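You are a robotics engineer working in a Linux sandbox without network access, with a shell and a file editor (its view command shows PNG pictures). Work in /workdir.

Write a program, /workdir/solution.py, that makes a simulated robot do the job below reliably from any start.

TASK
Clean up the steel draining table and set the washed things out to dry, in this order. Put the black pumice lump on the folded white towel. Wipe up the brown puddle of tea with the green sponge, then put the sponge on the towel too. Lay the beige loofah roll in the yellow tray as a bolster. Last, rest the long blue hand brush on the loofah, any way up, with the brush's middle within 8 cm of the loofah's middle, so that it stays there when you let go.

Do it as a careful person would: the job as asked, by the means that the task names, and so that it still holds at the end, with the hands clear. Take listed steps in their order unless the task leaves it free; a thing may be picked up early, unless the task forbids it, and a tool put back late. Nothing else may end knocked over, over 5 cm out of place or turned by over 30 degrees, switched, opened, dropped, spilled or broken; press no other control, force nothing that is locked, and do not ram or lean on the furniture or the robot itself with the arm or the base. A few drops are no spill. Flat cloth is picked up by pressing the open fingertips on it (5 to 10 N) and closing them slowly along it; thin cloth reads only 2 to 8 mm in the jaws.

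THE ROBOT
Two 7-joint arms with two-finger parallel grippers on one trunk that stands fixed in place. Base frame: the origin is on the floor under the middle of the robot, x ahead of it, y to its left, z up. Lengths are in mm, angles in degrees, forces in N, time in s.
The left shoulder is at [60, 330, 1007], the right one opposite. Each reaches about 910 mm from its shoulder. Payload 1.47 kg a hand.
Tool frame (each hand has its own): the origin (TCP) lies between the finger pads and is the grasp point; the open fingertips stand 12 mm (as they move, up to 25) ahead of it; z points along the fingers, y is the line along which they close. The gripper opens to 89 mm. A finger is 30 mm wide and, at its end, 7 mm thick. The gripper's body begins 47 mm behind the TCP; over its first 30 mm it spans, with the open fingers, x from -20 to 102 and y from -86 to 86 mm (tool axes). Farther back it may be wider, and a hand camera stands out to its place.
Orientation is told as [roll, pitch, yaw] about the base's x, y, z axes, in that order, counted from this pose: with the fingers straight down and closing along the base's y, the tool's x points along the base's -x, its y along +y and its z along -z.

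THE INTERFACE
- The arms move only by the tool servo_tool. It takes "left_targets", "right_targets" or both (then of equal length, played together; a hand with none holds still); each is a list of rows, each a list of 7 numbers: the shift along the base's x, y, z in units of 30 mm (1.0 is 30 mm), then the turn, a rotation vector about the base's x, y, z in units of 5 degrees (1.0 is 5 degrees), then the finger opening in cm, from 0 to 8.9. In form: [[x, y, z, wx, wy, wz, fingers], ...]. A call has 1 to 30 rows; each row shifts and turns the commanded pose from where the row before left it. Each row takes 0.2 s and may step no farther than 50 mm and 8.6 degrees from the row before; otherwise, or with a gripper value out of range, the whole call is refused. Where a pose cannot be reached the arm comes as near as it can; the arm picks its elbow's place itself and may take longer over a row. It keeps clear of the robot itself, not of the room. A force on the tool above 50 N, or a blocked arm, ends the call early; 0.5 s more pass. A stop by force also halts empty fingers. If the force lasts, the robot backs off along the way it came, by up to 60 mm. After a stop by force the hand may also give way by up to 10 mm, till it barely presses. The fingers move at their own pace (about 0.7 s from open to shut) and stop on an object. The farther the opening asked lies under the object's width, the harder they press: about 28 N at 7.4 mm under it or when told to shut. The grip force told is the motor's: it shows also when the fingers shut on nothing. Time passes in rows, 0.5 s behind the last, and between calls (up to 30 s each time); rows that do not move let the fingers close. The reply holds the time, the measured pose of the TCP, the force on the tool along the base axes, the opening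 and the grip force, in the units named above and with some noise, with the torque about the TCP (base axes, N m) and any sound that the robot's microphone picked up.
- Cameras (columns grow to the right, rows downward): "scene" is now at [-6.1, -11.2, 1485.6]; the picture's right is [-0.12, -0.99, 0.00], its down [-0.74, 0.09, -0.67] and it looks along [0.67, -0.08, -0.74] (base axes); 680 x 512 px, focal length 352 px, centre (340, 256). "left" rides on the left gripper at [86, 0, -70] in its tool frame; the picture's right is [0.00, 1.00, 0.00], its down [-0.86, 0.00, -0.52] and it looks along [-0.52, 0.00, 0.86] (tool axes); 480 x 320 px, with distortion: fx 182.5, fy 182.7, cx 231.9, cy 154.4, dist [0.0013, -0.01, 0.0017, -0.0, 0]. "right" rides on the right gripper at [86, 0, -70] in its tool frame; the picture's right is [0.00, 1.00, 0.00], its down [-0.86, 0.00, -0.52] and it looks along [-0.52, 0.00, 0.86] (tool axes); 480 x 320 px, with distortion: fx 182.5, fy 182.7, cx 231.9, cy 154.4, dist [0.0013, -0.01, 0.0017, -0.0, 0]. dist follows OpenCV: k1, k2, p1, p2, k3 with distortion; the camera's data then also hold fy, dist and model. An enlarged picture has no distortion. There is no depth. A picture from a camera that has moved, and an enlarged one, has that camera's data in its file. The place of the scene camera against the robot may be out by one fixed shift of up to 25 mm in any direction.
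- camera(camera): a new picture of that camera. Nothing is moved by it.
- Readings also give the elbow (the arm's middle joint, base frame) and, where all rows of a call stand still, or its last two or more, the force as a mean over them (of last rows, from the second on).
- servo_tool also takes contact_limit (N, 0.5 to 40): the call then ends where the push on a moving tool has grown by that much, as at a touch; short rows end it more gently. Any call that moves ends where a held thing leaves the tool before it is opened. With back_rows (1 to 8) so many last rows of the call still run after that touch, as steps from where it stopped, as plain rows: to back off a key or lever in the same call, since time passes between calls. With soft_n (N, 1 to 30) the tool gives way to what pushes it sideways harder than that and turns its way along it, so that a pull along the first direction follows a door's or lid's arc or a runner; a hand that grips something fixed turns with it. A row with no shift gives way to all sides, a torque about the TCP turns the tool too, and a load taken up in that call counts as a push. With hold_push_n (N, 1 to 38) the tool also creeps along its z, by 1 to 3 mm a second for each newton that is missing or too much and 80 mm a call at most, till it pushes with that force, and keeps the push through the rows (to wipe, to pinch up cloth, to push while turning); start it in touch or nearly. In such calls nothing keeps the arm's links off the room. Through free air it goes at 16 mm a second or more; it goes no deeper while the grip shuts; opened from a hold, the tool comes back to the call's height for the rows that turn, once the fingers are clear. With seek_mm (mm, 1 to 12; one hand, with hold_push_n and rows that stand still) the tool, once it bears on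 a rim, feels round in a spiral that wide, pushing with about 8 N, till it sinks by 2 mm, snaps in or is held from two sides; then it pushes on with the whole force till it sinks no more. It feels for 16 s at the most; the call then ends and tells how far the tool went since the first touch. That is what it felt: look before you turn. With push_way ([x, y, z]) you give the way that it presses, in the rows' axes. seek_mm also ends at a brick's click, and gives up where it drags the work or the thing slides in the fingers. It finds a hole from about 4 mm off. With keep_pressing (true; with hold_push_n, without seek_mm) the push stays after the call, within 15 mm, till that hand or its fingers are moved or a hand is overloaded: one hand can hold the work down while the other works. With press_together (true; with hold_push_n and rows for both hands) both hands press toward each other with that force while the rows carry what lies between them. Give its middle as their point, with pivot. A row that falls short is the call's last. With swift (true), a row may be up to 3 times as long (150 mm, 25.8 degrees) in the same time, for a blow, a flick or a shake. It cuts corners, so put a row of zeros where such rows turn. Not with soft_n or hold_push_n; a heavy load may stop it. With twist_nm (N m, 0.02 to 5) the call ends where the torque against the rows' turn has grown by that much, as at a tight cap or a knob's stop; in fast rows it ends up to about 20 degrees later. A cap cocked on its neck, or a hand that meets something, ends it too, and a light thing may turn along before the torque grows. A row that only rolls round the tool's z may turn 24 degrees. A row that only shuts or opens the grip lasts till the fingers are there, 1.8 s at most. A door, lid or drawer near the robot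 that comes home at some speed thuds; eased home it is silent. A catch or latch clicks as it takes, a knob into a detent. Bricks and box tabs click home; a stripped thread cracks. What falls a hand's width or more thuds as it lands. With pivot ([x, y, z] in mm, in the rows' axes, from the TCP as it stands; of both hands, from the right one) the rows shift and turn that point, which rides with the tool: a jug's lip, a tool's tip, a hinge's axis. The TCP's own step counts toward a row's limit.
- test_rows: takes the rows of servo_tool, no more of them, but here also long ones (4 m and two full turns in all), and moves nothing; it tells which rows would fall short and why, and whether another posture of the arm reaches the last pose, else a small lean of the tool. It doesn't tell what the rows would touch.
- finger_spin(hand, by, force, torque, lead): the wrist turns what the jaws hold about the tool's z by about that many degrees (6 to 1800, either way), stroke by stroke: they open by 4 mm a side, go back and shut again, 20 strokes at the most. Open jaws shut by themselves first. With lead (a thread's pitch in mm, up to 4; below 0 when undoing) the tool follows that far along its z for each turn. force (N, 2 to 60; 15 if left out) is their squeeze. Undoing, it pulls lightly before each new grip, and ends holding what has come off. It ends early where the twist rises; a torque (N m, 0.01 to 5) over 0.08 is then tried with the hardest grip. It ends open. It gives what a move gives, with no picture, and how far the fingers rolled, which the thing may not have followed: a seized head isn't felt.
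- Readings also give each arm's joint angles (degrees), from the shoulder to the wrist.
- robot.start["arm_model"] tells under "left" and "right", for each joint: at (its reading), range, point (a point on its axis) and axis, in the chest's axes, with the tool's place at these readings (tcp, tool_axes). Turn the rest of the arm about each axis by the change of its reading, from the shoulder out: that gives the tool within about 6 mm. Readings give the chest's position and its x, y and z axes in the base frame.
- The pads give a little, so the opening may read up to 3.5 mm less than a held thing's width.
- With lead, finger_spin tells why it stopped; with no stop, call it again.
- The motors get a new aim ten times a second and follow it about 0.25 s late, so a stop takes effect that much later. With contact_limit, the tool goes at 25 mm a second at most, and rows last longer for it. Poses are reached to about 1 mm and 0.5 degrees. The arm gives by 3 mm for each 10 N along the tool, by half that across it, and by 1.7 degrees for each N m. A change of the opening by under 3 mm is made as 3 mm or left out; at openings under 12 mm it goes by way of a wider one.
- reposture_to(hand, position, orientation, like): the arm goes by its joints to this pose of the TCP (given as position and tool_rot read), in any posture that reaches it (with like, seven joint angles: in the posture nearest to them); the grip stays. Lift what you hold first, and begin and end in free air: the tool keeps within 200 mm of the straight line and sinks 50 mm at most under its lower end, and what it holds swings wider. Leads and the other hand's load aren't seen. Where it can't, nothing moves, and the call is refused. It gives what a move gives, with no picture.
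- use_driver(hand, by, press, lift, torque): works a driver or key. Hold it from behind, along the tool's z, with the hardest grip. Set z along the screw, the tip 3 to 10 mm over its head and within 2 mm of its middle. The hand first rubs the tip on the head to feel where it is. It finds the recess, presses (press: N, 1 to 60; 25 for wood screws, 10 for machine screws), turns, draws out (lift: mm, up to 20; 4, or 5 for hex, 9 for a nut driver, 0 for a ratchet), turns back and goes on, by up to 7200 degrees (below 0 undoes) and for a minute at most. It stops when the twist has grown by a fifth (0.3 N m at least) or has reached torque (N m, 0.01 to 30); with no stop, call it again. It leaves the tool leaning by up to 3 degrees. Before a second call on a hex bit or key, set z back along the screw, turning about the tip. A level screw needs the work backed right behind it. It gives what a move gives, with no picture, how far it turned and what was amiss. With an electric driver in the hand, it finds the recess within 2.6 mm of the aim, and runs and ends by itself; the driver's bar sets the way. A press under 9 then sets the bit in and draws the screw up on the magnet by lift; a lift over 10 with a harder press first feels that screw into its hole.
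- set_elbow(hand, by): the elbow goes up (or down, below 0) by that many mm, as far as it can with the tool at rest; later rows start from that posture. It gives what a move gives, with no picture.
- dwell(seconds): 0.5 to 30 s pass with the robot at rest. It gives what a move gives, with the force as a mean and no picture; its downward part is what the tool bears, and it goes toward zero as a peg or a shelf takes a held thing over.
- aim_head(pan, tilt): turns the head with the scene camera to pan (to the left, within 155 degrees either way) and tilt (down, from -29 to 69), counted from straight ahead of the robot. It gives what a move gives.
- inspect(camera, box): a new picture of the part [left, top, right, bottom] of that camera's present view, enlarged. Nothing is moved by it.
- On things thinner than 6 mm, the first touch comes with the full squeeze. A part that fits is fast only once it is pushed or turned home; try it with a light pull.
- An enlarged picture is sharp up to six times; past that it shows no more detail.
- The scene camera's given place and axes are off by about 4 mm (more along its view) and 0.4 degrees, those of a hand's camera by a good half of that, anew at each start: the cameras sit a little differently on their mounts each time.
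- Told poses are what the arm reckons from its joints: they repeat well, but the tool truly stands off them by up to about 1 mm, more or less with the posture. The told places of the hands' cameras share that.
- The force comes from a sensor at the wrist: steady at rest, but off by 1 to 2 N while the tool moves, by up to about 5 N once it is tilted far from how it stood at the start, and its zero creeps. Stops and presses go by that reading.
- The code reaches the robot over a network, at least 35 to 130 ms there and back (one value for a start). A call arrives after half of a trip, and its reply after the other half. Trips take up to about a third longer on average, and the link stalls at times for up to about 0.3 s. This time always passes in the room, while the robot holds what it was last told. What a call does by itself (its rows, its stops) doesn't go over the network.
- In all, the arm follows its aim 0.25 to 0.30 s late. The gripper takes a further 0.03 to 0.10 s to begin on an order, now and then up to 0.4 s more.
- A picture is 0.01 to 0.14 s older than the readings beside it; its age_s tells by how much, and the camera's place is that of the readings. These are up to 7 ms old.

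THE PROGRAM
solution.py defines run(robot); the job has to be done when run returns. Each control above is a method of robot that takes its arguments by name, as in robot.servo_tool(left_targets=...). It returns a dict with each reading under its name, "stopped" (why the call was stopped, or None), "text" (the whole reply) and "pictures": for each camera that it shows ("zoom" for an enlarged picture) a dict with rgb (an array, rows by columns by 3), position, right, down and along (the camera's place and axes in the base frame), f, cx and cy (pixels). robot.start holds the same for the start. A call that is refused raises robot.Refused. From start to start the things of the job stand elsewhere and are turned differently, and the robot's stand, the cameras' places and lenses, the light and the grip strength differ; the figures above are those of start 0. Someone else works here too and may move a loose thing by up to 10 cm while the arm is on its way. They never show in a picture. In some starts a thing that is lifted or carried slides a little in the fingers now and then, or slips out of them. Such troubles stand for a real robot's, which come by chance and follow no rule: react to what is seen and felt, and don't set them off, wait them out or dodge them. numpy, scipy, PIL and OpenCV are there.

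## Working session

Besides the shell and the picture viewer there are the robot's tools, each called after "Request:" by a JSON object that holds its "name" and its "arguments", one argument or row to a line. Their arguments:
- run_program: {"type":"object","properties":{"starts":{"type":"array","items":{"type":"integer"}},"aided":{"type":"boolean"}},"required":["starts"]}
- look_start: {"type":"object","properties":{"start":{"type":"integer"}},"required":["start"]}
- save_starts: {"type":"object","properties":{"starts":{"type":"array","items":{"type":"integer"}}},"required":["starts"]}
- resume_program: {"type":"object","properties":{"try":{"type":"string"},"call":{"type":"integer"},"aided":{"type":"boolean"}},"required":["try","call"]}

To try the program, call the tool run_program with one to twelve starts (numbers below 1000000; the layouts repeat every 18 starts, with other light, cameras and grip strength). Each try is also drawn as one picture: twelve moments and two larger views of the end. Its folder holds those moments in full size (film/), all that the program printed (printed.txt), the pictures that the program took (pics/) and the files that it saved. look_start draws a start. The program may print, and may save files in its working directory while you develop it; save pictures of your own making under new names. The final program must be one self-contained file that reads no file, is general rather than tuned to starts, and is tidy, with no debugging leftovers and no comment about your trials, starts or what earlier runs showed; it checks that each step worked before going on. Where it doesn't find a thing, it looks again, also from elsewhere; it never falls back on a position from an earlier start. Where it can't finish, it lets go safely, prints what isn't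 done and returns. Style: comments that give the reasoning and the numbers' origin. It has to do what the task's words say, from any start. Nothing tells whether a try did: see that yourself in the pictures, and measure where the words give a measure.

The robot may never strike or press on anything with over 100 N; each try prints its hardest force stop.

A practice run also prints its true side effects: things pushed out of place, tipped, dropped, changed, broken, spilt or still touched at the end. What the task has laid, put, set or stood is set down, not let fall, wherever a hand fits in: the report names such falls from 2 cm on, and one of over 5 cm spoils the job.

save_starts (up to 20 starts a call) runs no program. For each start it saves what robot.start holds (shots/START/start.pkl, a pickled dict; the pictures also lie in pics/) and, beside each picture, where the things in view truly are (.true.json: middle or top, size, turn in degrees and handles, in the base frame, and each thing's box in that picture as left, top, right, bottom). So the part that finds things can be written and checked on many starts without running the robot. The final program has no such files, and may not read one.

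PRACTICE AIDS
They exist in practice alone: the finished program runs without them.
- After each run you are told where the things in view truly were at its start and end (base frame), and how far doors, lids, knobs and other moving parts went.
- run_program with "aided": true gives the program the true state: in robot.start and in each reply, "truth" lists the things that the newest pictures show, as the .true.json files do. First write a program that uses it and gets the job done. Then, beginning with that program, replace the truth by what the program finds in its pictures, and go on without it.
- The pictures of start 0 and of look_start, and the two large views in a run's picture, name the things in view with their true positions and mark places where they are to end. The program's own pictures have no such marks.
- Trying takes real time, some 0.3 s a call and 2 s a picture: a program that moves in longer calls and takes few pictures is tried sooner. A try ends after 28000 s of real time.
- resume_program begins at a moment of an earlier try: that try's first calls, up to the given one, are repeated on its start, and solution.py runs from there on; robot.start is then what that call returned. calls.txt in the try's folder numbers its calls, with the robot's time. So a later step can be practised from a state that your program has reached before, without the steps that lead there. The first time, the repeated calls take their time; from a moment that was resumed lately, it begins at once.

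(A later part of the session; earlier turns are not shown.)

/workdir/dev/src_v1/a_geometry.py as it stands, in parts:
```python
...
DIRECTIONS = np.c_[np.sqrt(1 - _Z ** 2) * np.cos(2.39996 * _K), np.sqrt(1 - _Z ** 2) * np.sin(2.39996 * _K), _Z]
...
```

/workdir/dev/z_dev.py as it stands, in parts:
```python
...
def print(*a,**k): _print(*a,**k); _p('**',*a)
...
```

View /workdir/v/a.png

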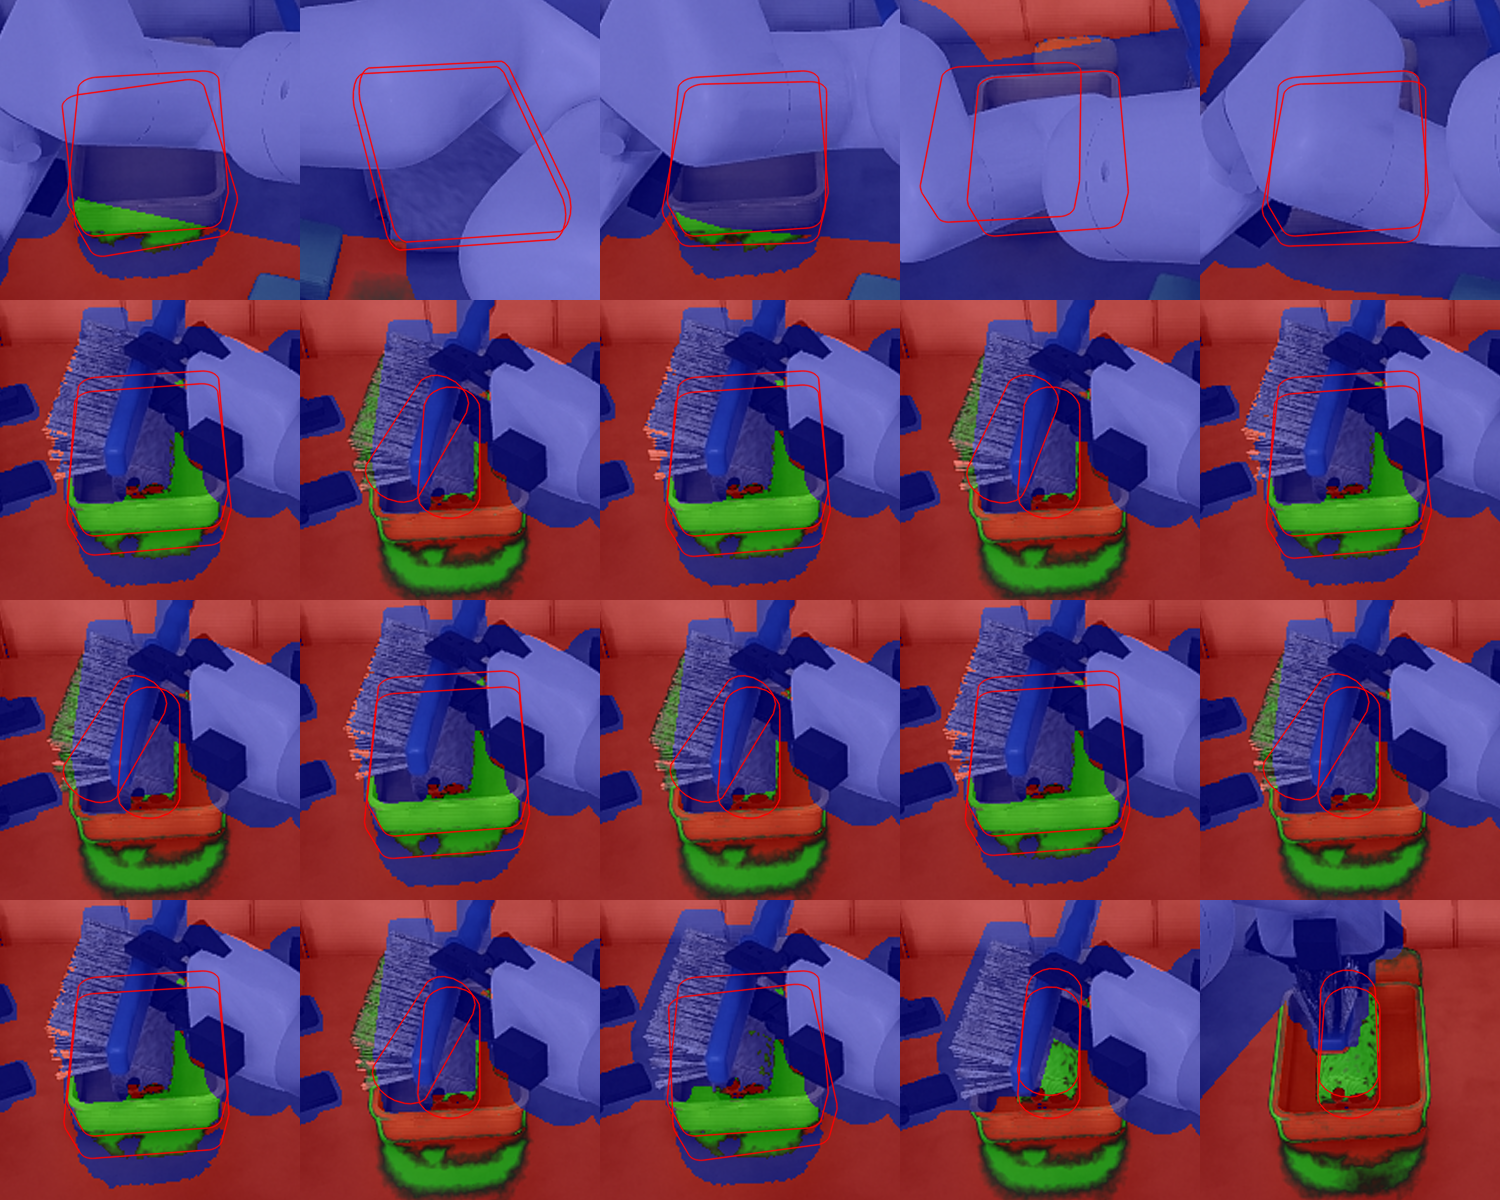

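```bash
cd /workdir && cat >> dev/t10.py <<'E'
from scipy.spatial import ConvexHull
QQ=Q[Q[:,2]>=-9].astype(float); base=QQ[QQ[:,2]==-9]*(0.75,0.75,0)+(0,0,-14); QQ=np.r_[QQ,base]
H=QQ[ConvexHull(QQ).vertices]
# greedy: choose the points that best keep the support function
sup=(H@DIRECTIONS.T).max(0); ch=[int(np.argmax(H[:,2]))]
for _ in range(15):
    ch.append(min(range(len(H)),key=lambda i:((sup-(H[ch+[i]]@DIRECTIONS.T).max(0))**2).sum()))
    print(len(ch),np.abs(sup-(H[ch]@DIRECTIONS.T).max(0)).mean().round(1),end='; ')
print(); print((H[ch[:14]]).astype(int).tolist())
E
python3 dev/t10.py | tail -2
```

```text
2 12.2; 3 6.6; 4 4.3; 5 3.3; 6 2.6; 7 2.2; 8 1.9; 9 1.6; 10 1.2; 11 1.1; 12 1.0; 13 0.9; 14 0.8; 15 0.7; 16 0.7; 
[[-7, 7, 17], [17, -3, -14], [-32, 0, -8], [19, 19, -8], [13, -15, -4], [-23, 17, -9], [0, -11, 12], [-31, 1, 4], [23, 1, -1], [-27, -9, -9], [16, -14, -9], [11, 0, 13], [24, -2, -9], [-8, -16, -9]]
```

```bash
cd /workdir && ls && wc -l src/*.py && cat build.sh && cat src/a_geometry.py src/b_models.py
```

```text
build.sh
dev
mont.py
pics
runs
shots
solution.py
src
start0
util.py
v
   96 src/a_geometry.py
  128 src/b_models.py
  263 src/c_vision.py
  134 src/d_world.py
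  378 src/e_plan.py
   31 src/f_goals.py
   97 src/g_body.py
  377 src/h_job.py
 1504 total
#!/bin/sh
cd /workdir
if [ "$1" = final ]; then cat src/*.py > solution.py; else cat src/*.py dev/z_dev.py > solution.py; fi
python3 -m py_compile solution.py && wc -l solution.py; rm -rf __pycache__
"""Clear the steel draining table and set the washed things out to dry.

The pumice goes on the towel, the sponge wipes up the tea and follows it, the loofah goes into the
tray and the brush on to the loofah.

Seeing: each thing is a few rounded boxes of one colour, whose outline is fitted to the pictures of
the head and the hands. Moving: the same boxes are the obstacles among which grips and paths are
chosen. Every grip and every set-down is preceded by a fresh look and followed by a check.

Lengths are in mm, angles in degrees, forces in N. A pose is a 4 x 4 matrix in the base frame.
"""
from collections import namedtuple
from functools import lru_cache
from itertools import product

import cv2
import numpy as np
from scipy.spatial.transform import Rotation

# ---------------------------------------------------------------------------------------------------
# Geometry
# ---------------------------------------------------------------------------------------------------

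UP = np.array([0.0, 0.0, 1.0])


def wrap(angle, period=360.0):
    return (angle + period / 2) % period - period / 2


def frame(position=(0, 0, 0), yaw=0.0, pitch=0.0, roll=0.0):
    pose = np.eye(4)
    pose[:3, :3] = Rotation.from_euler("xyz", [roll, pitch, yaw], degrees=True).as_matrix()
    pose[:3, 3] = position
    return pose


def shifted(pose, by):
    pose = pose.copy()
    pose[:3, 3] += by
    return pose


def inverse(pose):
    return np.linalg.inv(pose)


def carried(pose, points):
    """Points of a pose's own frame in the base frame; a stack of poses gives a stack of results."""
    return np.asarray(points) @ np.swapaxes(pose[..., :3, :3], -1, -2) + pose[..., None, :3, 3]


def local(pose, point):
    return (point - pose[:3, 3]) @ pose[:3, :3]


def bearing(vector):
    return np.degrees(np.arctan2(vector[1], vector[0]))


def apart(a, b):
    """The distance and the angle between two poses."""
    cosine = (np.trace(a[:3, :3].T @ b[:3, :3]) - 1) / 2
    return np.linalg.norm(a[:3, 3] - b[:3, 3]), np.degrees(np.arccos(np.clip(cosine, -1, 1)))


# Directions spread evenly over a sphere (Fibonacci lattice).
_K = np.arange(160) + 0.5
_Z = 1 - _K / 80
DIRECTIONS = np.c_[np.sqrt(1 - _Z ** 2) * np.cos(2.39996 * _K), np.sqrt(1 - _Z ** 2) * np.sin(2.39996 * _K), _Z]


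class Box:
    """A box given by its three ranges. Its corners are rounded by one radius or by one for each axis."""

    def __init__(self, x, y, z, corner=0.0):
        low, high = np.sort(np.array([x, y, z], float)).T
        self.middle, self.half = (low + high) / 2, (high - low) / 2
        radii = np.minimum(corner, self.half)
        self.radius = radii.min()
        bulge = DIRECTIONS * (radii > 0)
        bulge /= np.maximum(np.linalg.norm(bulge, axis=1, keepdims=True), 1e-9)
        self.skin = np.unique(self.middle + np.sign(DIRECTIONS) * (self.half - radii) + radii * bulge, axis=0)

    def balls(self):
        """Rows of x, y, z and radius: balls that fill the box, near enough for a 4 mm wall not to pass."""
        core = self.half - self.radius
        axes = [np.linspace(-c, c, int(np.ceil(2 * c / (8 + 1.2 * self.radius))) + 1) for c in core]
        points = self.middle + np.array(list(product(*axes)))
        return np.c_[points, np.full(len(points), self.radius)]


def span(size):
    return -size / 2, size / 2


# ---------------------------------------------------------------------------------------------------
# The things, the furniture and the robot. Sizes are measured; each frame lies in its thing's middle.
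# ---------------------------------------------------------------------------------------------------

TOP = 860.0                      # height of the table top
TOWEL_TOP = TOP + 54
TRAY_FLOOR = TOP + 4
TABLE = np.array([560.0, 760.0])  # its depth and width; its frame has x towards the wall and z = 0 on it

# Ranges of hue (0 yellow, 90 red, -40 green, -135 blue), saturation and brightness, as View measures
# them. The lower limits of brightness keep out the dim mirror images in the steel.
Colour = namedtuple("Colour", "hue saturation brightness")
GREEN = Colour((-70, -20), (0.36, 2), (0.15, 9))
BLUE = Colour((-155, -124), (0.33, 2), (0.15, 9))
CYAN = Colour((-126, -95), (0.33, 2), (0.05, 9))
YELLOW = Colour((17, 40), (0.32, 2), (0.25, 9))
LEMON = Colour((0, 17), (0.3, 2), (0.5, 9))
BEIGE = Colour((14, 40), (0.15, 0.36), (0.7, 9))
STRAW = Colour((5, 32), (0.12, 0.38), (0.3, 9))
BROWN = Colour((10, 40), (0.17, 0.7), (0.3, 9))
BLACK = Colour((-215, -55), (-1, 0.3), (0.001, 0.85))    # bluish, unlike the shadows between the things
SOOT = Colour((-999, 999), (-1, 0.3), (0.001, 0.7))
WHITE = Colour((-999, 999), (-1, 0.12), (1.4, 9))

# painted: the convex parts that show the colour, as points. solid: the boxes to keep clear of.
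# stances: the ways it can lie, as its pose over a point of the surface.
# period: the turn about the vertical after which it looks the same.
Shape = namedtuple("Shape", "colour painted solid stances period")


def hull(*boxes):
    return np.vstack([box.skin for box in boxes])


def stance(height, roll=0.0, pitch=0.0):
    return frame(height * UP, 0, pitch, roll)


def plain(colour, box, other_stances=()):
    return Shape(colour, [box.skin], [box], [stance(box.half[2]), *other_stances], 180)


# The brush has its head towards +x and its bristles towards -z.
BRUSH_BLUE = [hull(Box((-18, 92), span(33), (9, 24), (6, 6, 4)), Box((-18, 142), span(26), (9, 24), (6, 6, 4))),
              hull(Box((-6, 10), span(22), (14, 32), 8), Box((-142, -126), span(17), (21, 37), 8))]
BRUSH_BLOCK = Box((-20, 142), span(36), (8, 24), 4)
BRUSH_HANDLE = Box((-142, 8), span(22), (15, 37), 8)
BRISTLES = Box((-16, 140), span(44), (-39, 8), 6)
STRAY_BRISTLES = Box((-26, 150), span(58), (-41, -10), 5)     # they hide things but are in nobody's way
TRAY_WALLS = [Box((s * 96, s * 101), span(142), span(40)) for s in (1, -1)] + \
             [Box(span(202), (s * 66, s * 71), span(40)) for s in (1, -1)]
SPOUT = Box((-80, 40), span(38), (58, 78), 6)

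# In the order in which they are looked for: a thing found explains pixels that would mislead later.
SHAPES = {
    "sponge": plain(GREEN, Box(span(100), span(66), span(32), 3), other_stances=[stance(33, 90)]),
    "cup": Shape(CYAN, [hull(Box(span(59), span(59), (25, 28), (30, 30, 0)),
                             Box(span(46), span(46), span(55), (23, 23, 0)))],
                 [Box(span(60), span(60), span(55), 10)], [stance(27.5)], 15),
    "brush": Shape(BLUE, BRUSH_BLUE, [BRUSH_BLOCK, BRUSH_HANDLE, BRISTLES],
                   [stance(39), stance(30, 180, 2.6), stance(18, 90), stance(18, -90)], 360),
    "tray": Shape(YELLOW, [hull(Box(span(207), span(147), (16, 20), (18, 18, 0)),
                                Box(span(192), span(132), span(40), (14, 14, 0)))],
                  TRAY_WALLS + [Box(span(200), span(140), (-20, -16))], [stance(20)], 180),
    "soap": plain(LEMON, Box(span(92), span(57), span(36), 14)),
    "dispenser": Shape(SOOT, [SPOUT.skin], [SPOUT, Box((-25, 82), span(78), span(156), 15),
                                             Box((12, 38), span(26), (78, 100), 8)], [stance(78)], 180),
    "towel": Shape(WHITE, [Box(span(230), span(166), (-27, 26), (28, 12, 26)).skin],
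                   [Box(span(238), span(176), (-27, 32), 15)], [stance(27)], 180),
    "loofah": Shape(BEIGE, [Box(span(150), span(59), span(59), (8, 30, 30)).skin],
                    [Box(span(151), span(61), span(61), 22)], [stance(30.5)], 180),
    "pumice": plain(BLACK, Box(span(56), span(39), span(30), (22, 17, 12))),
}
# Seen from close above, the steel glares as white as the towel, and the robot's own dark chest looks
# like the spout. These two are taken from the head's pictures alone.
HEAD_ONLY = ("towel", "dispenser")
BYSTANDERS = ("cup", "soap", "dispenser")       # they have no part in the job

# What stands round the table, in the table's frame.
ROOM = [
    Box(span(TABLE[0]), span(TABLE[1]), (-100, 0)),    # the top itself
    Box((285, 400), span(3000), (-900, 1500)),         # the wall behind it
    Box((120, 290), (-330, 1200), (425, 900)),         # the shelf on that wall
    Box((-300, 290), (385, 1100), (-300, 45)),         # the sink
    Box((0, 290), (560, 760), (0, 420)),               # its tap
    Box((-1000, 290), (-1000, -640), (-900, 1500)),    # the drying rack and the wall on the right
]

HANDS = ("left", "right")
SHOULDER = {"left": np.array([60.0, 330.0, 1007.0]), "right": np.array([60.0, -330.0, 1007.0])}
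FLIP = frame(pitch=180)          # the tool's axes at the orientation [0, 0, 0]
OPEN = 89.0


def fingertip(opening):
    """How far the tips stand ahead of the TCP: they swing forward as they close."""
    return np.interp(opening, [40, 60, 70, OPEN], [24, 21, 18, 12])


def hand_boxes(opening):
    """The hand in the tool frame: both fingers (three boxes each), then the body, camera and flange."""
    inner, tip = opening / 2, fingertip(opening)
    boxes = []
    for s in (1, -1):
        boxes += [Box(span(30), (s * inner, s * (inner + 7)), (tip - 22, tip), 3),
                  Box(span(30), (s * inner, s * (inner + 15)), (tip - 55, tip - 20), 6),
                  Box(span(26), (s * 25, s * (inner + 42)), (-90, tip - 55), 12)]
    return boxes + [Box(span(44), span(104), (-110, -47), 15), Box((-52, 42), span(104), (-150, -80), 25),
                    Box((70, 106), span(36), (-98, -58), 10), Box((35, 85), span(20), (-145, -90), 10),
                    Box(span(100), span(100), (-300, -140), 50)]


def arm_solids(model, angles, chest):
    """The arm's links as capsules, from the robot's own model of its joints."""
    moved, points, axes = chest, [], []
    for point, axis, at, angle in zip(model["point"], model["axis"], model["at"], angles):
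        points.append(carried(moved, [point])[0])
        axes.append(moved[:3, :3] @ axis)
        turn = np.eye(4)
        turn[:3, :3] = Rotation.from_rotvec(np.multiply(axis, angle - at), degrees=True).as_matrix()
        moved = moved @ shifted(turn, point - turn[:3, :3] @ point)
    forearm = points[4] + axes[4] * ((points[3] - points[4]) @ axes[4])     # it leaves the elbow sideways
    wrist = points[6] + axes[6] * ((points[4] - points[6]) @ axes[6])
    chain = [points[1] - 200 * UP, points[1], points[2], points[3], forearm, points[4], wrist]
    return [np.r_[a + radius * DIRECTIONS, b + radius * DIRECTIONS]
            for a, b, radius in zip(chain, chain[1:], (85, 85, 80, 75, 72, 62))]
```

```bash
cd /workdir && cat src/c_vision.py
```

```text
# ---------------------------------------------------------------------------------------------------
# Seeing
# ---------------------------------------------------------------------------------------------------

def band(value, limits, soft):
    """+1 well inside the limits, 0 on them, -1 well outside."""
    return np.clip(np.minimum(value - limits[0], limits[1] - value) / soft, -1, 1)


class View:
    """One picture, free of distortion and colour cast, with what the robot hides in it marked."""

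    def __init__(self, picture, in_the_way, from_head, shift=(0, 0, 0)):
        self.from_head = from_head
        rgb, f = picture["rgb"], picture["f"]
        self.lens = np.array([[f, 0, picture["cx"] - 0.5], [0, picture.get("fy", f), picture["cy"] - 0.5], [0, 0, 1]])
        if "dist" in picture:
            rgb = cv2.undistort(rgb, self.lens, np.asarray(picture["dist"], float))
        self.rgb = rgb
        self.axes = np.array([picture["right"], picture["down"], picture["along"]], float)
        self.position = np.asarray(picture["position"], float) + shift
        self.size = np.array(rgb.shape[1::-1])
        self.clear = rgb.any(2)
        self.hide(in_the_way)

        # Ratios of the channels do not depend on the shading. The steel, the tiles and the sink are grey
        # and fill most of any view, so the commonest ratio is the colour cast. The 8 tames dark noise.
        log = np.log(cv2.GaussianBlur(rgb.astype(np.float32), (0, 0), 0.7) + 8)
        chroma = log[..., [0, 2]] - log[..., [1]]
        sample = chroma[self.clear & (log[..., 1] > np.log(60)) & (log.max(2) < np.log(245))][::5]
        cast = np.zeros(2, np.float32)
        for radius in (0.25, 0.15, 0.1, 0.05, 0.05):
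            near = sample[np.linalg.norm(sample - cast, axis=1) < radius]
            cast = np.median(near, 0) if len(near) else cast
        self.chroma, self.light = chroma - cast, log[..., 1]
        self.saturation = np.linalg.norm(self.chroma, axis=2)
        self.hue = wrap(np.degrees(np.arctan2(self.chroma[..., 0], -self.chroma[..., 1])) + 90) - 90

    def hide(self, solids):
        self.clear &= self.mask(solids, grow=2) == 0

    def set_table(self, table):
        """Mark the table top and measure brightness against its bare steel (the part without glare)."""
        self.on_table = self.mask([carried(table, ROOM[0].skin * (1, 1, 0))]) > 0
        steel = self.light[self.on_table & self.clear & (self.saturation < 0.1)]
        self.brightness = self.light - np.percentile(steel if len(steel) > 200 else self.light, 25)
        self.matches = {}

    def project(self, points):
        seen = (np.asarray(points) - self.position) @ self.axes.T
        seen[..., 2] = np.maximum(seen[..., 2], 15)
        return (seen / seen[..., 2:] @ self.lens.T)[..., :2]

    def unproject(self, pixels, height):
        """Where the lines of sight through these pixels reach a height."""
        rays = np.c_[pixels, np.ones(len(pixels))] @ np.linalg.inv(self.lens).T @ self.axes
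        return self.position + rays * (height - self.position[2]) / np.minimum(rays[:, 2:], -1e-3)

    def scale(self, point):
        """Millimetres for each pixel at a point."""
        return max((point - self.position) @ self.axes[2], 50) / self.lens[0, 0]

    def outlines(self, solids):
        solids = [points for points in solids if ((points - self.position) @ self.axes[2]).max() > 20]
        return [cv2.convexHull(self.project(points).astype(np.float32))[:, 0] for points in solids]

    def mask(self, solids, grow=0):
        mask = fill(self.outlines(solids), np.zeros(2, int), self.size)
        return cv2.dilate(mask, np.ones((2 * grow + 1,) * 2, np.uint8))

    def match(self, colour):
        """From +1 where a pixel has the colour to -1 where it has not."""
        if colour not in self.matches:
            self.matches[colour] = np.minimum.reduce([
                band(self.hue, colour.hue, 1.7 / (self.saturation + 0.01)),    # pale colours have a vague hue
                band(self.saturation, colour.saturation, 0.06),
                band(self.brightness, np.log(colour.brightness), 0.2)]).astype(np.float32)
        return self.matches[colour]


def fill(outlines, low, high):
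    """The pixels from low to high that lie within any of the outlines (drawn to a sixteenth of a pixel)."""
    mask = np.zeros((high - low)[::-1], np.uint8)
    for outline in outlines:
        cv2.fillConvexPoly(mask, np.round((outline - low) * 16).astype(np.int32), 1, shift=4)
    return mask


def skins(boxes, pose):
    return [carried(pose, box.skin) for box in boxes]


def covering(name, pose):
    return skins(SHAPES[name].solid + [STRAY_BRISTLES] * (name == "brush"), pose)


def find_table(view):
    """The rectangle of the table's size, round the sponge or tray, that has the most contrast on its sides."""
    cell = 6.0
    steps = np.arange(-200, 1400, cell), np.arange(-1000, 1000, cell)
    grid = np.stack([*np.meshgrid(*steps, indexing="ij"), np.full((len(steps[0]), len(steps[1])), TOP)], -1)
    vivid = (view.saturation > 0.35) & ((np.abs(view.hue + 40) < 20) | (np.abs(view.hue - 25) < 8))
    layers = np.dstack([view.light, 3 * view.chroma, vivid]).astype(np.float32)
    layers[~view.clear] = np.nan
    depth, width = np.round(TABLE / cell).astype(int)

    def best_at(yaw):
        points = carried(frame(yaw=yaw), grid)
        plan = cv2.remap(layers, view.project(points).astype(np.float32), None, cv2.INTER_LINEAR,
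                         borderValue=(np.nan,) * 4)
        score = 0
        for axis, length, reach in ((0, width, depth // 2), (1, depth, width // 2)):
            change = np.roll(plan[..., :3], -1, axis) - np.roll(plan[..., :3], 1, axis)
            # Hidden parts count as a middling edge; the camera's unknown shift may scale the plan by 4 %.
            edge = np.nan_to_num(np.minimum(np.linalg.norm(change, axis=2), 0.3), nan=0.1)
            edge = cv2.blur(edge, (length, 1) if axis == 0 else (1, length))
            edge = cv2.dilate(edge, np.ones((5, 1) if axis == 0 else (1, 5), np.uint8))
            score = score + np.roll(edge, reach, axis) + np.roll(edge, -reach, axis)
        things = cv2.blur(np.nan_to_num(plan[..., 3]), (width, depth))
        facing = (grid[..., 0] > TABLE[0] / 2) & (np.abs(grid[..., 1]) < TABLE[1] / 2)   # robot at its front
        score = (score + np.minimum(things, 0.08) * 4) * (things > 0.01) * facing
        best = np.unravel_index(np.argmax(cv2.GaussianBlur(score, (0, 0), 1.5)), score.shape)
        return score[best], yaw, points[best]

    _, yaw, _ = max(map(best_at, range(-80, 81, 2)), key=lambda found: found[0])
    score, yaw, middle = max(map(best_at, yaw + np.arange(-2, 2.1, 0.5)), key=lambda found: found[0])
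    return frame(middle, yaw), score


# fit: how much of the outline's visible area has the thing's colour, from -1 to 1.
# seen: how much of the outline is visible in the best of the views.
Sighting = namedtuple("Sighting", "pose fit seen")
FREEDOMS = ("x", "y", "z", "roll", "pitch", "yaw")
ON_THE_FLAT = ("x", "y", "yaw")


def within(view, evidence, solids, in_front=()):
    """The evidence within the solids' outline, the number of pixels with any, and the visible share of
    the outline. What lies behind the solids in_front gives no evidence but counts as visible."""
    outlines = view.outlines(solids)
    if not outlines:
        return 0, 0, 0
    corners = np.vstack(outlines)
    low = np.clip(corners.min(0), 0, view.size).astype(int)
    high = np.clip(corners.max(0) + 2, 0, view.size).astype(int)
    if (high <= low).any():
        return 0, 0, 0
    evidence, inside = evidence[low[1]:high[1], low[0]:high[0]], fill(outlines, low, high)
    share = np.count_nonzero(evidence[inside > 0]) / max(sum(map(cv2.contourArea, outlines)), 1)
    evidence = evidence[inside > fill(view.outlines(in_front), low, high)]
    return evidence.sum(), np.count_nonzero(evidence), min(share, 1)


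class Fitter:
    """Lays a thing's outline over the pixels of its colour in several views at once."""

    # Things that account for pixels which have another thing's colour, or which hide it.
    MISLEADING = {"loofah": ["brush"], "tray": ["brush"], "pumice": ["dispenser", "cup"], "towel": ["pumice"]}

    def __init__(self, name, views, others):
        self.name, self.shape, self.views, self.evidence = name, SHAPES[name], views, []
        for view in views:
            evidence = view.match(self.shape.colour).copy()
            # What may stand in front of the thing says nothing about it.
            for cover in {GREEN, BLUE, CYAN} | ({BEIGE} if name == "tray" else set()):
                if cover != self.shape.colour:
                    evidence[(view.match(cover) > 0) & (evidence < 0)] = 0
            for other in set(self.MISLEADING.get(name, [])) & set(others):
                evidence[view.mask(covering(other, others[other]), grow=2) > 0] = 0
            if name in ("towel", "pumice"):      # off the table there are white tiles and dark corners
                evidence[~view.on_table & (evidence > 0)] = 0
            self.evidence.append(evidence * view.clear)

    def sums(self, pose):
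        """What `within` tells, for each view. Seen from their side, the bristles hide the brush's block."""
        solids, rows = [carried(pose, points) for points in self.shape.painted], []
        for view, evidence in zip(self.views, self.evidence):
            bristles_first = self.name == "brush" and local(pose, view.position)[2] < 0
            rows.append(within(view, evidence, solids, skins([BRISTLES] * bool(bristles_first), pose)))
        return np.array(rows)

    def weights(self, pose):
        """Square millimetres for each pixel at table height, so that near and far views count alike."""
        return np.array([min(view.scale(view.unproject(view.project(pose[None, :3, 3]), TOP)[0]),
                             1.5 * view.scale(pose[:3, 3])) ** 2 for view in self.views])

    def score(self, pose):
        """For choosing between poses. The brush's blue alone looks much the same whichever way up it is."""
        evidence = self.sums(pose)[:, 0]
        if self.name == "brush":
            evidence = evidence + [0.3 * within(view, np.maximum(view.match(STRAW), 0) * view.clear,
                                                skins([BRISTLES], pose))[0] for view in self.views]
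        return evidence @ self.weights(pose)

    def judge(self, pose):
        sums = self.sums(pose)
        evidence, visible, _ = self.weights(pose) @ sums
        return Sighting(pose, evidence / max(visible, 1), sums[:, 2].max())

    def refine(self, pose, free=ON_THE_FLAT, axes=np.eye(3), step=8.0):
        """Pattern search in some of the six freedoms, along and about the given axes."""
        weights = self.weights(pose)
        reach = np.abs(self.shape.painted[0]).max()
        best = self.sums(pose)[:, 0] @ weights
        while step > 0.3:
            before = best
            for index, sign in product(map(FREEDOMS.index, free), (1, -1)):
                move, trial = axes[:, index % 3] * sign * step, pose.copy()
                if index < 3:
                    trial[:3, 3] += move
                else:       # a turn that moves the thing's ends by the step
                    trial[:3, :3] = cv2.Rodrigues(move / reach)[0] @ pose[:3, :3]
                score = self.sums(trial)[:, 0] @ weights
                if score > best + 2 * step:      # a slight price on moving keeps hidden ends where they were
                    pose, best = trial, score
            if best == before:
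                step /= 2
        return self.judge(pose)

    def search(self, floor):
        """Try every stance and turn at the strongest patches of the colour. floor(point) is the height
        of what a thing would lie on there, or None off the table."""
        patch = self.shape.painted[0].mean(0)
        size = np.median(np.ptp(self.shape.painted[0], axis=0))
        starts = [[] for _ in self.shape.stances]
        for view, evidence in zip(self.views, self.evidence):
            sigma = max(0.3 * size / view.scale(view.unproject([view.size / 2], TOP)[0]), 2)
            density = cv2.GaussianBlur(np.maximum(evidence, 0), (0, 0), sigma)
            peaks = np.argwhere((density == cv2.dilate(density, np.ones((9, 9), np.uint8))) & (density > 0.12))
            peaks = peaks[np.argsort(-density[tuple(peaks.T)]), ::-1][:60]
            levels = map(floor, view.unproject(peaks, TOP + self.shape.stances[0][2, 3] + patch[2] + 25))
            spots = [(pixel, level) for pixel, level in zip(peaks, levels) if level is not None]
            for (pixel, level), (lying, kept) in product(spots[:5], zip(self.shape.stances, starts)):
                trials = []
                for yaw in range(0, self.shape.period, 15):
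                    pose = frame(level * UP, yaw) @ lying
                    middle = carried(pose, [patch])[0]
                    pose = shifted(pose, view.unproject([pixel], middle[2])[0] - middle)
                    trials.append((self.sums(pose)[:, 0] @ self.weights(pose), pose))
                kept += sorted(trials, key=lambda trial: -trial[0])[:3]
        found = [self.refine(pose, step=16) for trials in starts
                 for _, pose in sorted(trials, key=lambda trial: -trial[0])[:6]]
        found = [sighting for sighting in found if floor(sighting.pose[:3, 3]) is not None]
        return max(found, key=lambda sighting: self.score(sighting.pose), default=None)


def camera_shift(camera, pairs):
    """The shift of the head's camera that brings the places where it sees things on to those where the
    hands' cameras see them. Raising the camera draws every place towards it."""
    rows, gaps = [], []
    for by_head, by_hand in pairs:
        sight = by_head - camera
        rows.append(np.c_[np.eye(2), -sight[:2] / sight[2]])
        gaps.append((by_hand - by_head)[:2])
    rows, gaps, trust = np.array(rows), np.array(gaps), np.ones(len(pairs))
    for _ in range(10):     # a pair is good to about 4 mm; one that is far off has been moved or mistaken
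        weighted = rows * trust[:, None, None]
        shift = np.linalg.solve(np.einsum("nij,nik->jk", weighted, rows) + np.eye(3) * (4 / 15) ** 2,
                                np.einsum("nij,ni->j", weighted, gaps))
        trust = 1 / (1 + (np.linalg.norm(rows @ shift - gaps, axis=1) / 6) ** 2)
    return shift
```

```bash
cd /workdir && cat src/d_world.py
```

```text
def turn_between(name, a, b):
    """The angle between two poses of a thing, apart from turns that leave its look the same."""
    return min(apart(a, frame(yaw=yaw) @ b)[1] for yaw in range(0, 360, SHAPES[name].period))


class World:
    """Where the table, the things and the tea are believed to be."""

    def __init__(self, table):
        self.table = table
        self.poses = {}
        self.fresh = set()               # the things that the latest look confirmed
        self.exact = set()               # the things whose poses were measured from close by
        self.wet = np.zeros((0, 3))      # points of the puddle

    def on_table(self, points, margin=0.0):
        return (np.abs(local(self.table, points)[..., :2]) < TABLE / 2 - margin).all()

    def over(self, name, points, margin=0.0):
        """Whether points lie within the footprint of the towel, the tray or the loofah."""
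        half = np.abs(SHAPES[name].painted[0]).max(0)[:2]
        return name in self.poses and (np.abs(local(self.poses[name], points)[..., :2]) < half - margin).all()

    def near_tea(self, points, margin):
        return (np.linalg.norm(self.wet[::7, None, :2] - points[:, :2], axis=-1) < margin).any()

    def floor(self, name, point):
        """The height of what the named thing would lie on at a point, or None off the table."""
        if name not in ("towel", "tray", "dispenser"):
            if self.over("towel", point, 10):
                return TOWEL_TOP
            if self.over("tray", point, 10):
                return TRAY_FLOOR
        return TOP if self.on_table(point, -15) else None

    def lose(self, name):
        self.poses.pop(name, None)
        self.fresh.discard(name)
        self.exact.discard(name)

    def stance_of(self, name):
        return max(SHAPES[name].stances, key=lambda lying: lying[2, :3] @ self.poses[name][2, :3])

    def update(self, views, held=None):
        self.fresh = set()
        for name in SHAPES:
            usable = [view for view in views if view.from_head or name not in HEAD_ONLY]
            if name != held and usable:
                self.locate(name, usable)

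    def locate(self, name, views):
        """Follow a thing from where it was, and search the whole table for it too: it may have been moved."""
        fitter = Fitter(name, views, self.poses)
        best = fitter.search(lambda point: self.floor(name, point))
        there = fitter.judge(self.poses[name]) if name in self.poses else None
        if there:
            followed = fitter.refine(there.pose)
            if followed.seen < 0.8 and there.fit > followed.fit - 0.25:      # a glimpse improves nothing
                followed = there
            # Where the old place is hidden, only a plain view of the thing near by proves that it has moved.
            hidden = there.seen < 0.5 and there.fit > -0.5
            if best is None or fitter.score(best.pose) < 1.08 * fitter.score(followed.pose) or hidden and (
                    best.fit < 0.75 or best.seen < 0.8 or apart(best.pose, there.pose)[0] > 130):
                best = followed
        if best and name in ("sponge", "loofah", "brush"):
            best = self.propped_up(fitter, best)
        if not best or best.fit < 0.45 or best.seen < 0.4:
            if there and there.seen > 0.5 and there.fit < -0.3 and name not in BYSTANDERS:
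                self.lose(name)
            return

        # A hand's camera within 330 mm is good to 3 mm; the head's may be 15 mm out on small or dark things.
        pose = self.facing_the_room(best.pose) if name == "dispenser" else best.pose
        close = [view for view, (_, _, share) in zip(views, fitter.sums(pose))
                 if share > 0.7 and np.linalg.norm(pose[:3, 3] - view.position) < 330]
        if close:
            pose = Fitter(name, close, self.poses).refine(pose).pose
            self.exact.add(name)
        elif name in self.exact and apart(pose, there.pose)[0] < (22 if name == "pumice" else 14) and (
                name in ("pumice", "cup") or turn_between(name, pose, there.pose) < 10):
            pose = there.pose
        else:
            self.exact.discard(name)
        self.poses[name] = pose
        self.fresh.add(name)

    @staticmethod
    def propped_up(fitter, flat):
        """A thing that has been dropped may lean on another. It takes two views to tell."""
        if flat.fit > 0.7 or np.count_nonzero(fitter.sums(flat.pose)[:, 2] > 0.4) < 2:
            return flat
        free = fitter.refine(flat.pose, FREEDOMS, frame(yaw=bearing(flat.pose[:3, 0]))[:3, :3], step=16)
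        lowest = np.vstack(skins(fitter.shape.solid, free.pose))[:, 2].min()
        plainly = free.fit > flat.fit + 0.15 and np.greater(apart(free.pose, flat.pose), (12, 10)).any()
        return free if plainly and lowest > TOP - 10 else flat

    def facing_the_room(self, pose):
        """The spout looks the same from both ends; the dispenser's body is at the end by the wall."""
        if pose[:3, 0] @ self.table[:3, 0] > 0:
            return pose
        return pose @ frame(SPOUT.middle * (2, 2, 0), 180)

    def tea(self, view):
        """The patches of tea in a view, plainest first, and the part of the table that the view shows.
        Both are points on the table top, 2 mm apart."""
        steps = [np.arange(-size / 2 + 8, size / 2 - 8, 2.0) for size in TABLE]
        grid = carried(self.table, np.stack(np.meshgrid(*steps, [0.0], indexing="ij"), -1)[:, :, 0])
        covered = view.mask([points for name, pose in self.poses.items()
                             for points in covering(name, pose)], grow=4) > 0
        layers = np.dstack([view.chroma[..., 0] - view.chroma[..., 1], view.clear & ~covered]).astype(np.float32)
        plan = cv2.remap(layers, view.project(grid).astype(np.float32), None, cv2.INTER_LINEAR)
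        warmth, bare = cv2.GaussianBlur(plan[..., 0], (0, 0), 0.7), plan[..., 1] > 0.99

        # An opening with a 100 mm disc takes a puddle away and leaves the tint of the steel round it.
        disc, cross = cv2.getStructuringElement(cv2.MORPH_ELLIPSE, (51, 51)), np.ones((3, 3), np.uint8)
        rise = warmth - cv2.morphologyEx(np.where(bare, warmth, 0.7).astype(np.float32), cv2.MORPH_OPEN, disc)
        # The steel mirrors the yellow things in the same brown, but softly. Over two cells the warmth
        # changes by 0.14 or more at the edge of tea and by 0.07 at most at that of a mirror image.
        sharpness = (cv2.morphologyEx(warmth, cv2.MORPH_GRADIENT, cross) - 0.09) * bare
        patches = []
        for level in (0.09, 0.13, 0.18, 0.24):
            count, labels, stats, _ = cv2.connectedComponentsWithStats(((rise > level) & bare).astype(np.uint8))
            for label in np.flatnonzero(stats[1:, cv2.CC_STAT_AREA] >= 6) + 1:
                patch = labels == label
                rim = cv2.morphologyEx(patch.astype(np.uint8), cv2.MORPH_GRADIENT, cross) > 0
                patches.append((sharpness[rim].sum(), patch))
        taken, found = np.zeros_like(bare), []
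        for score, patch in sorted(patches, key=lambda entry: -entry[0]):
            if score > 0 and not taken[patch].any():
                taken |= patch
                found.append(grid[patch])
        return found, grid[bare]
```

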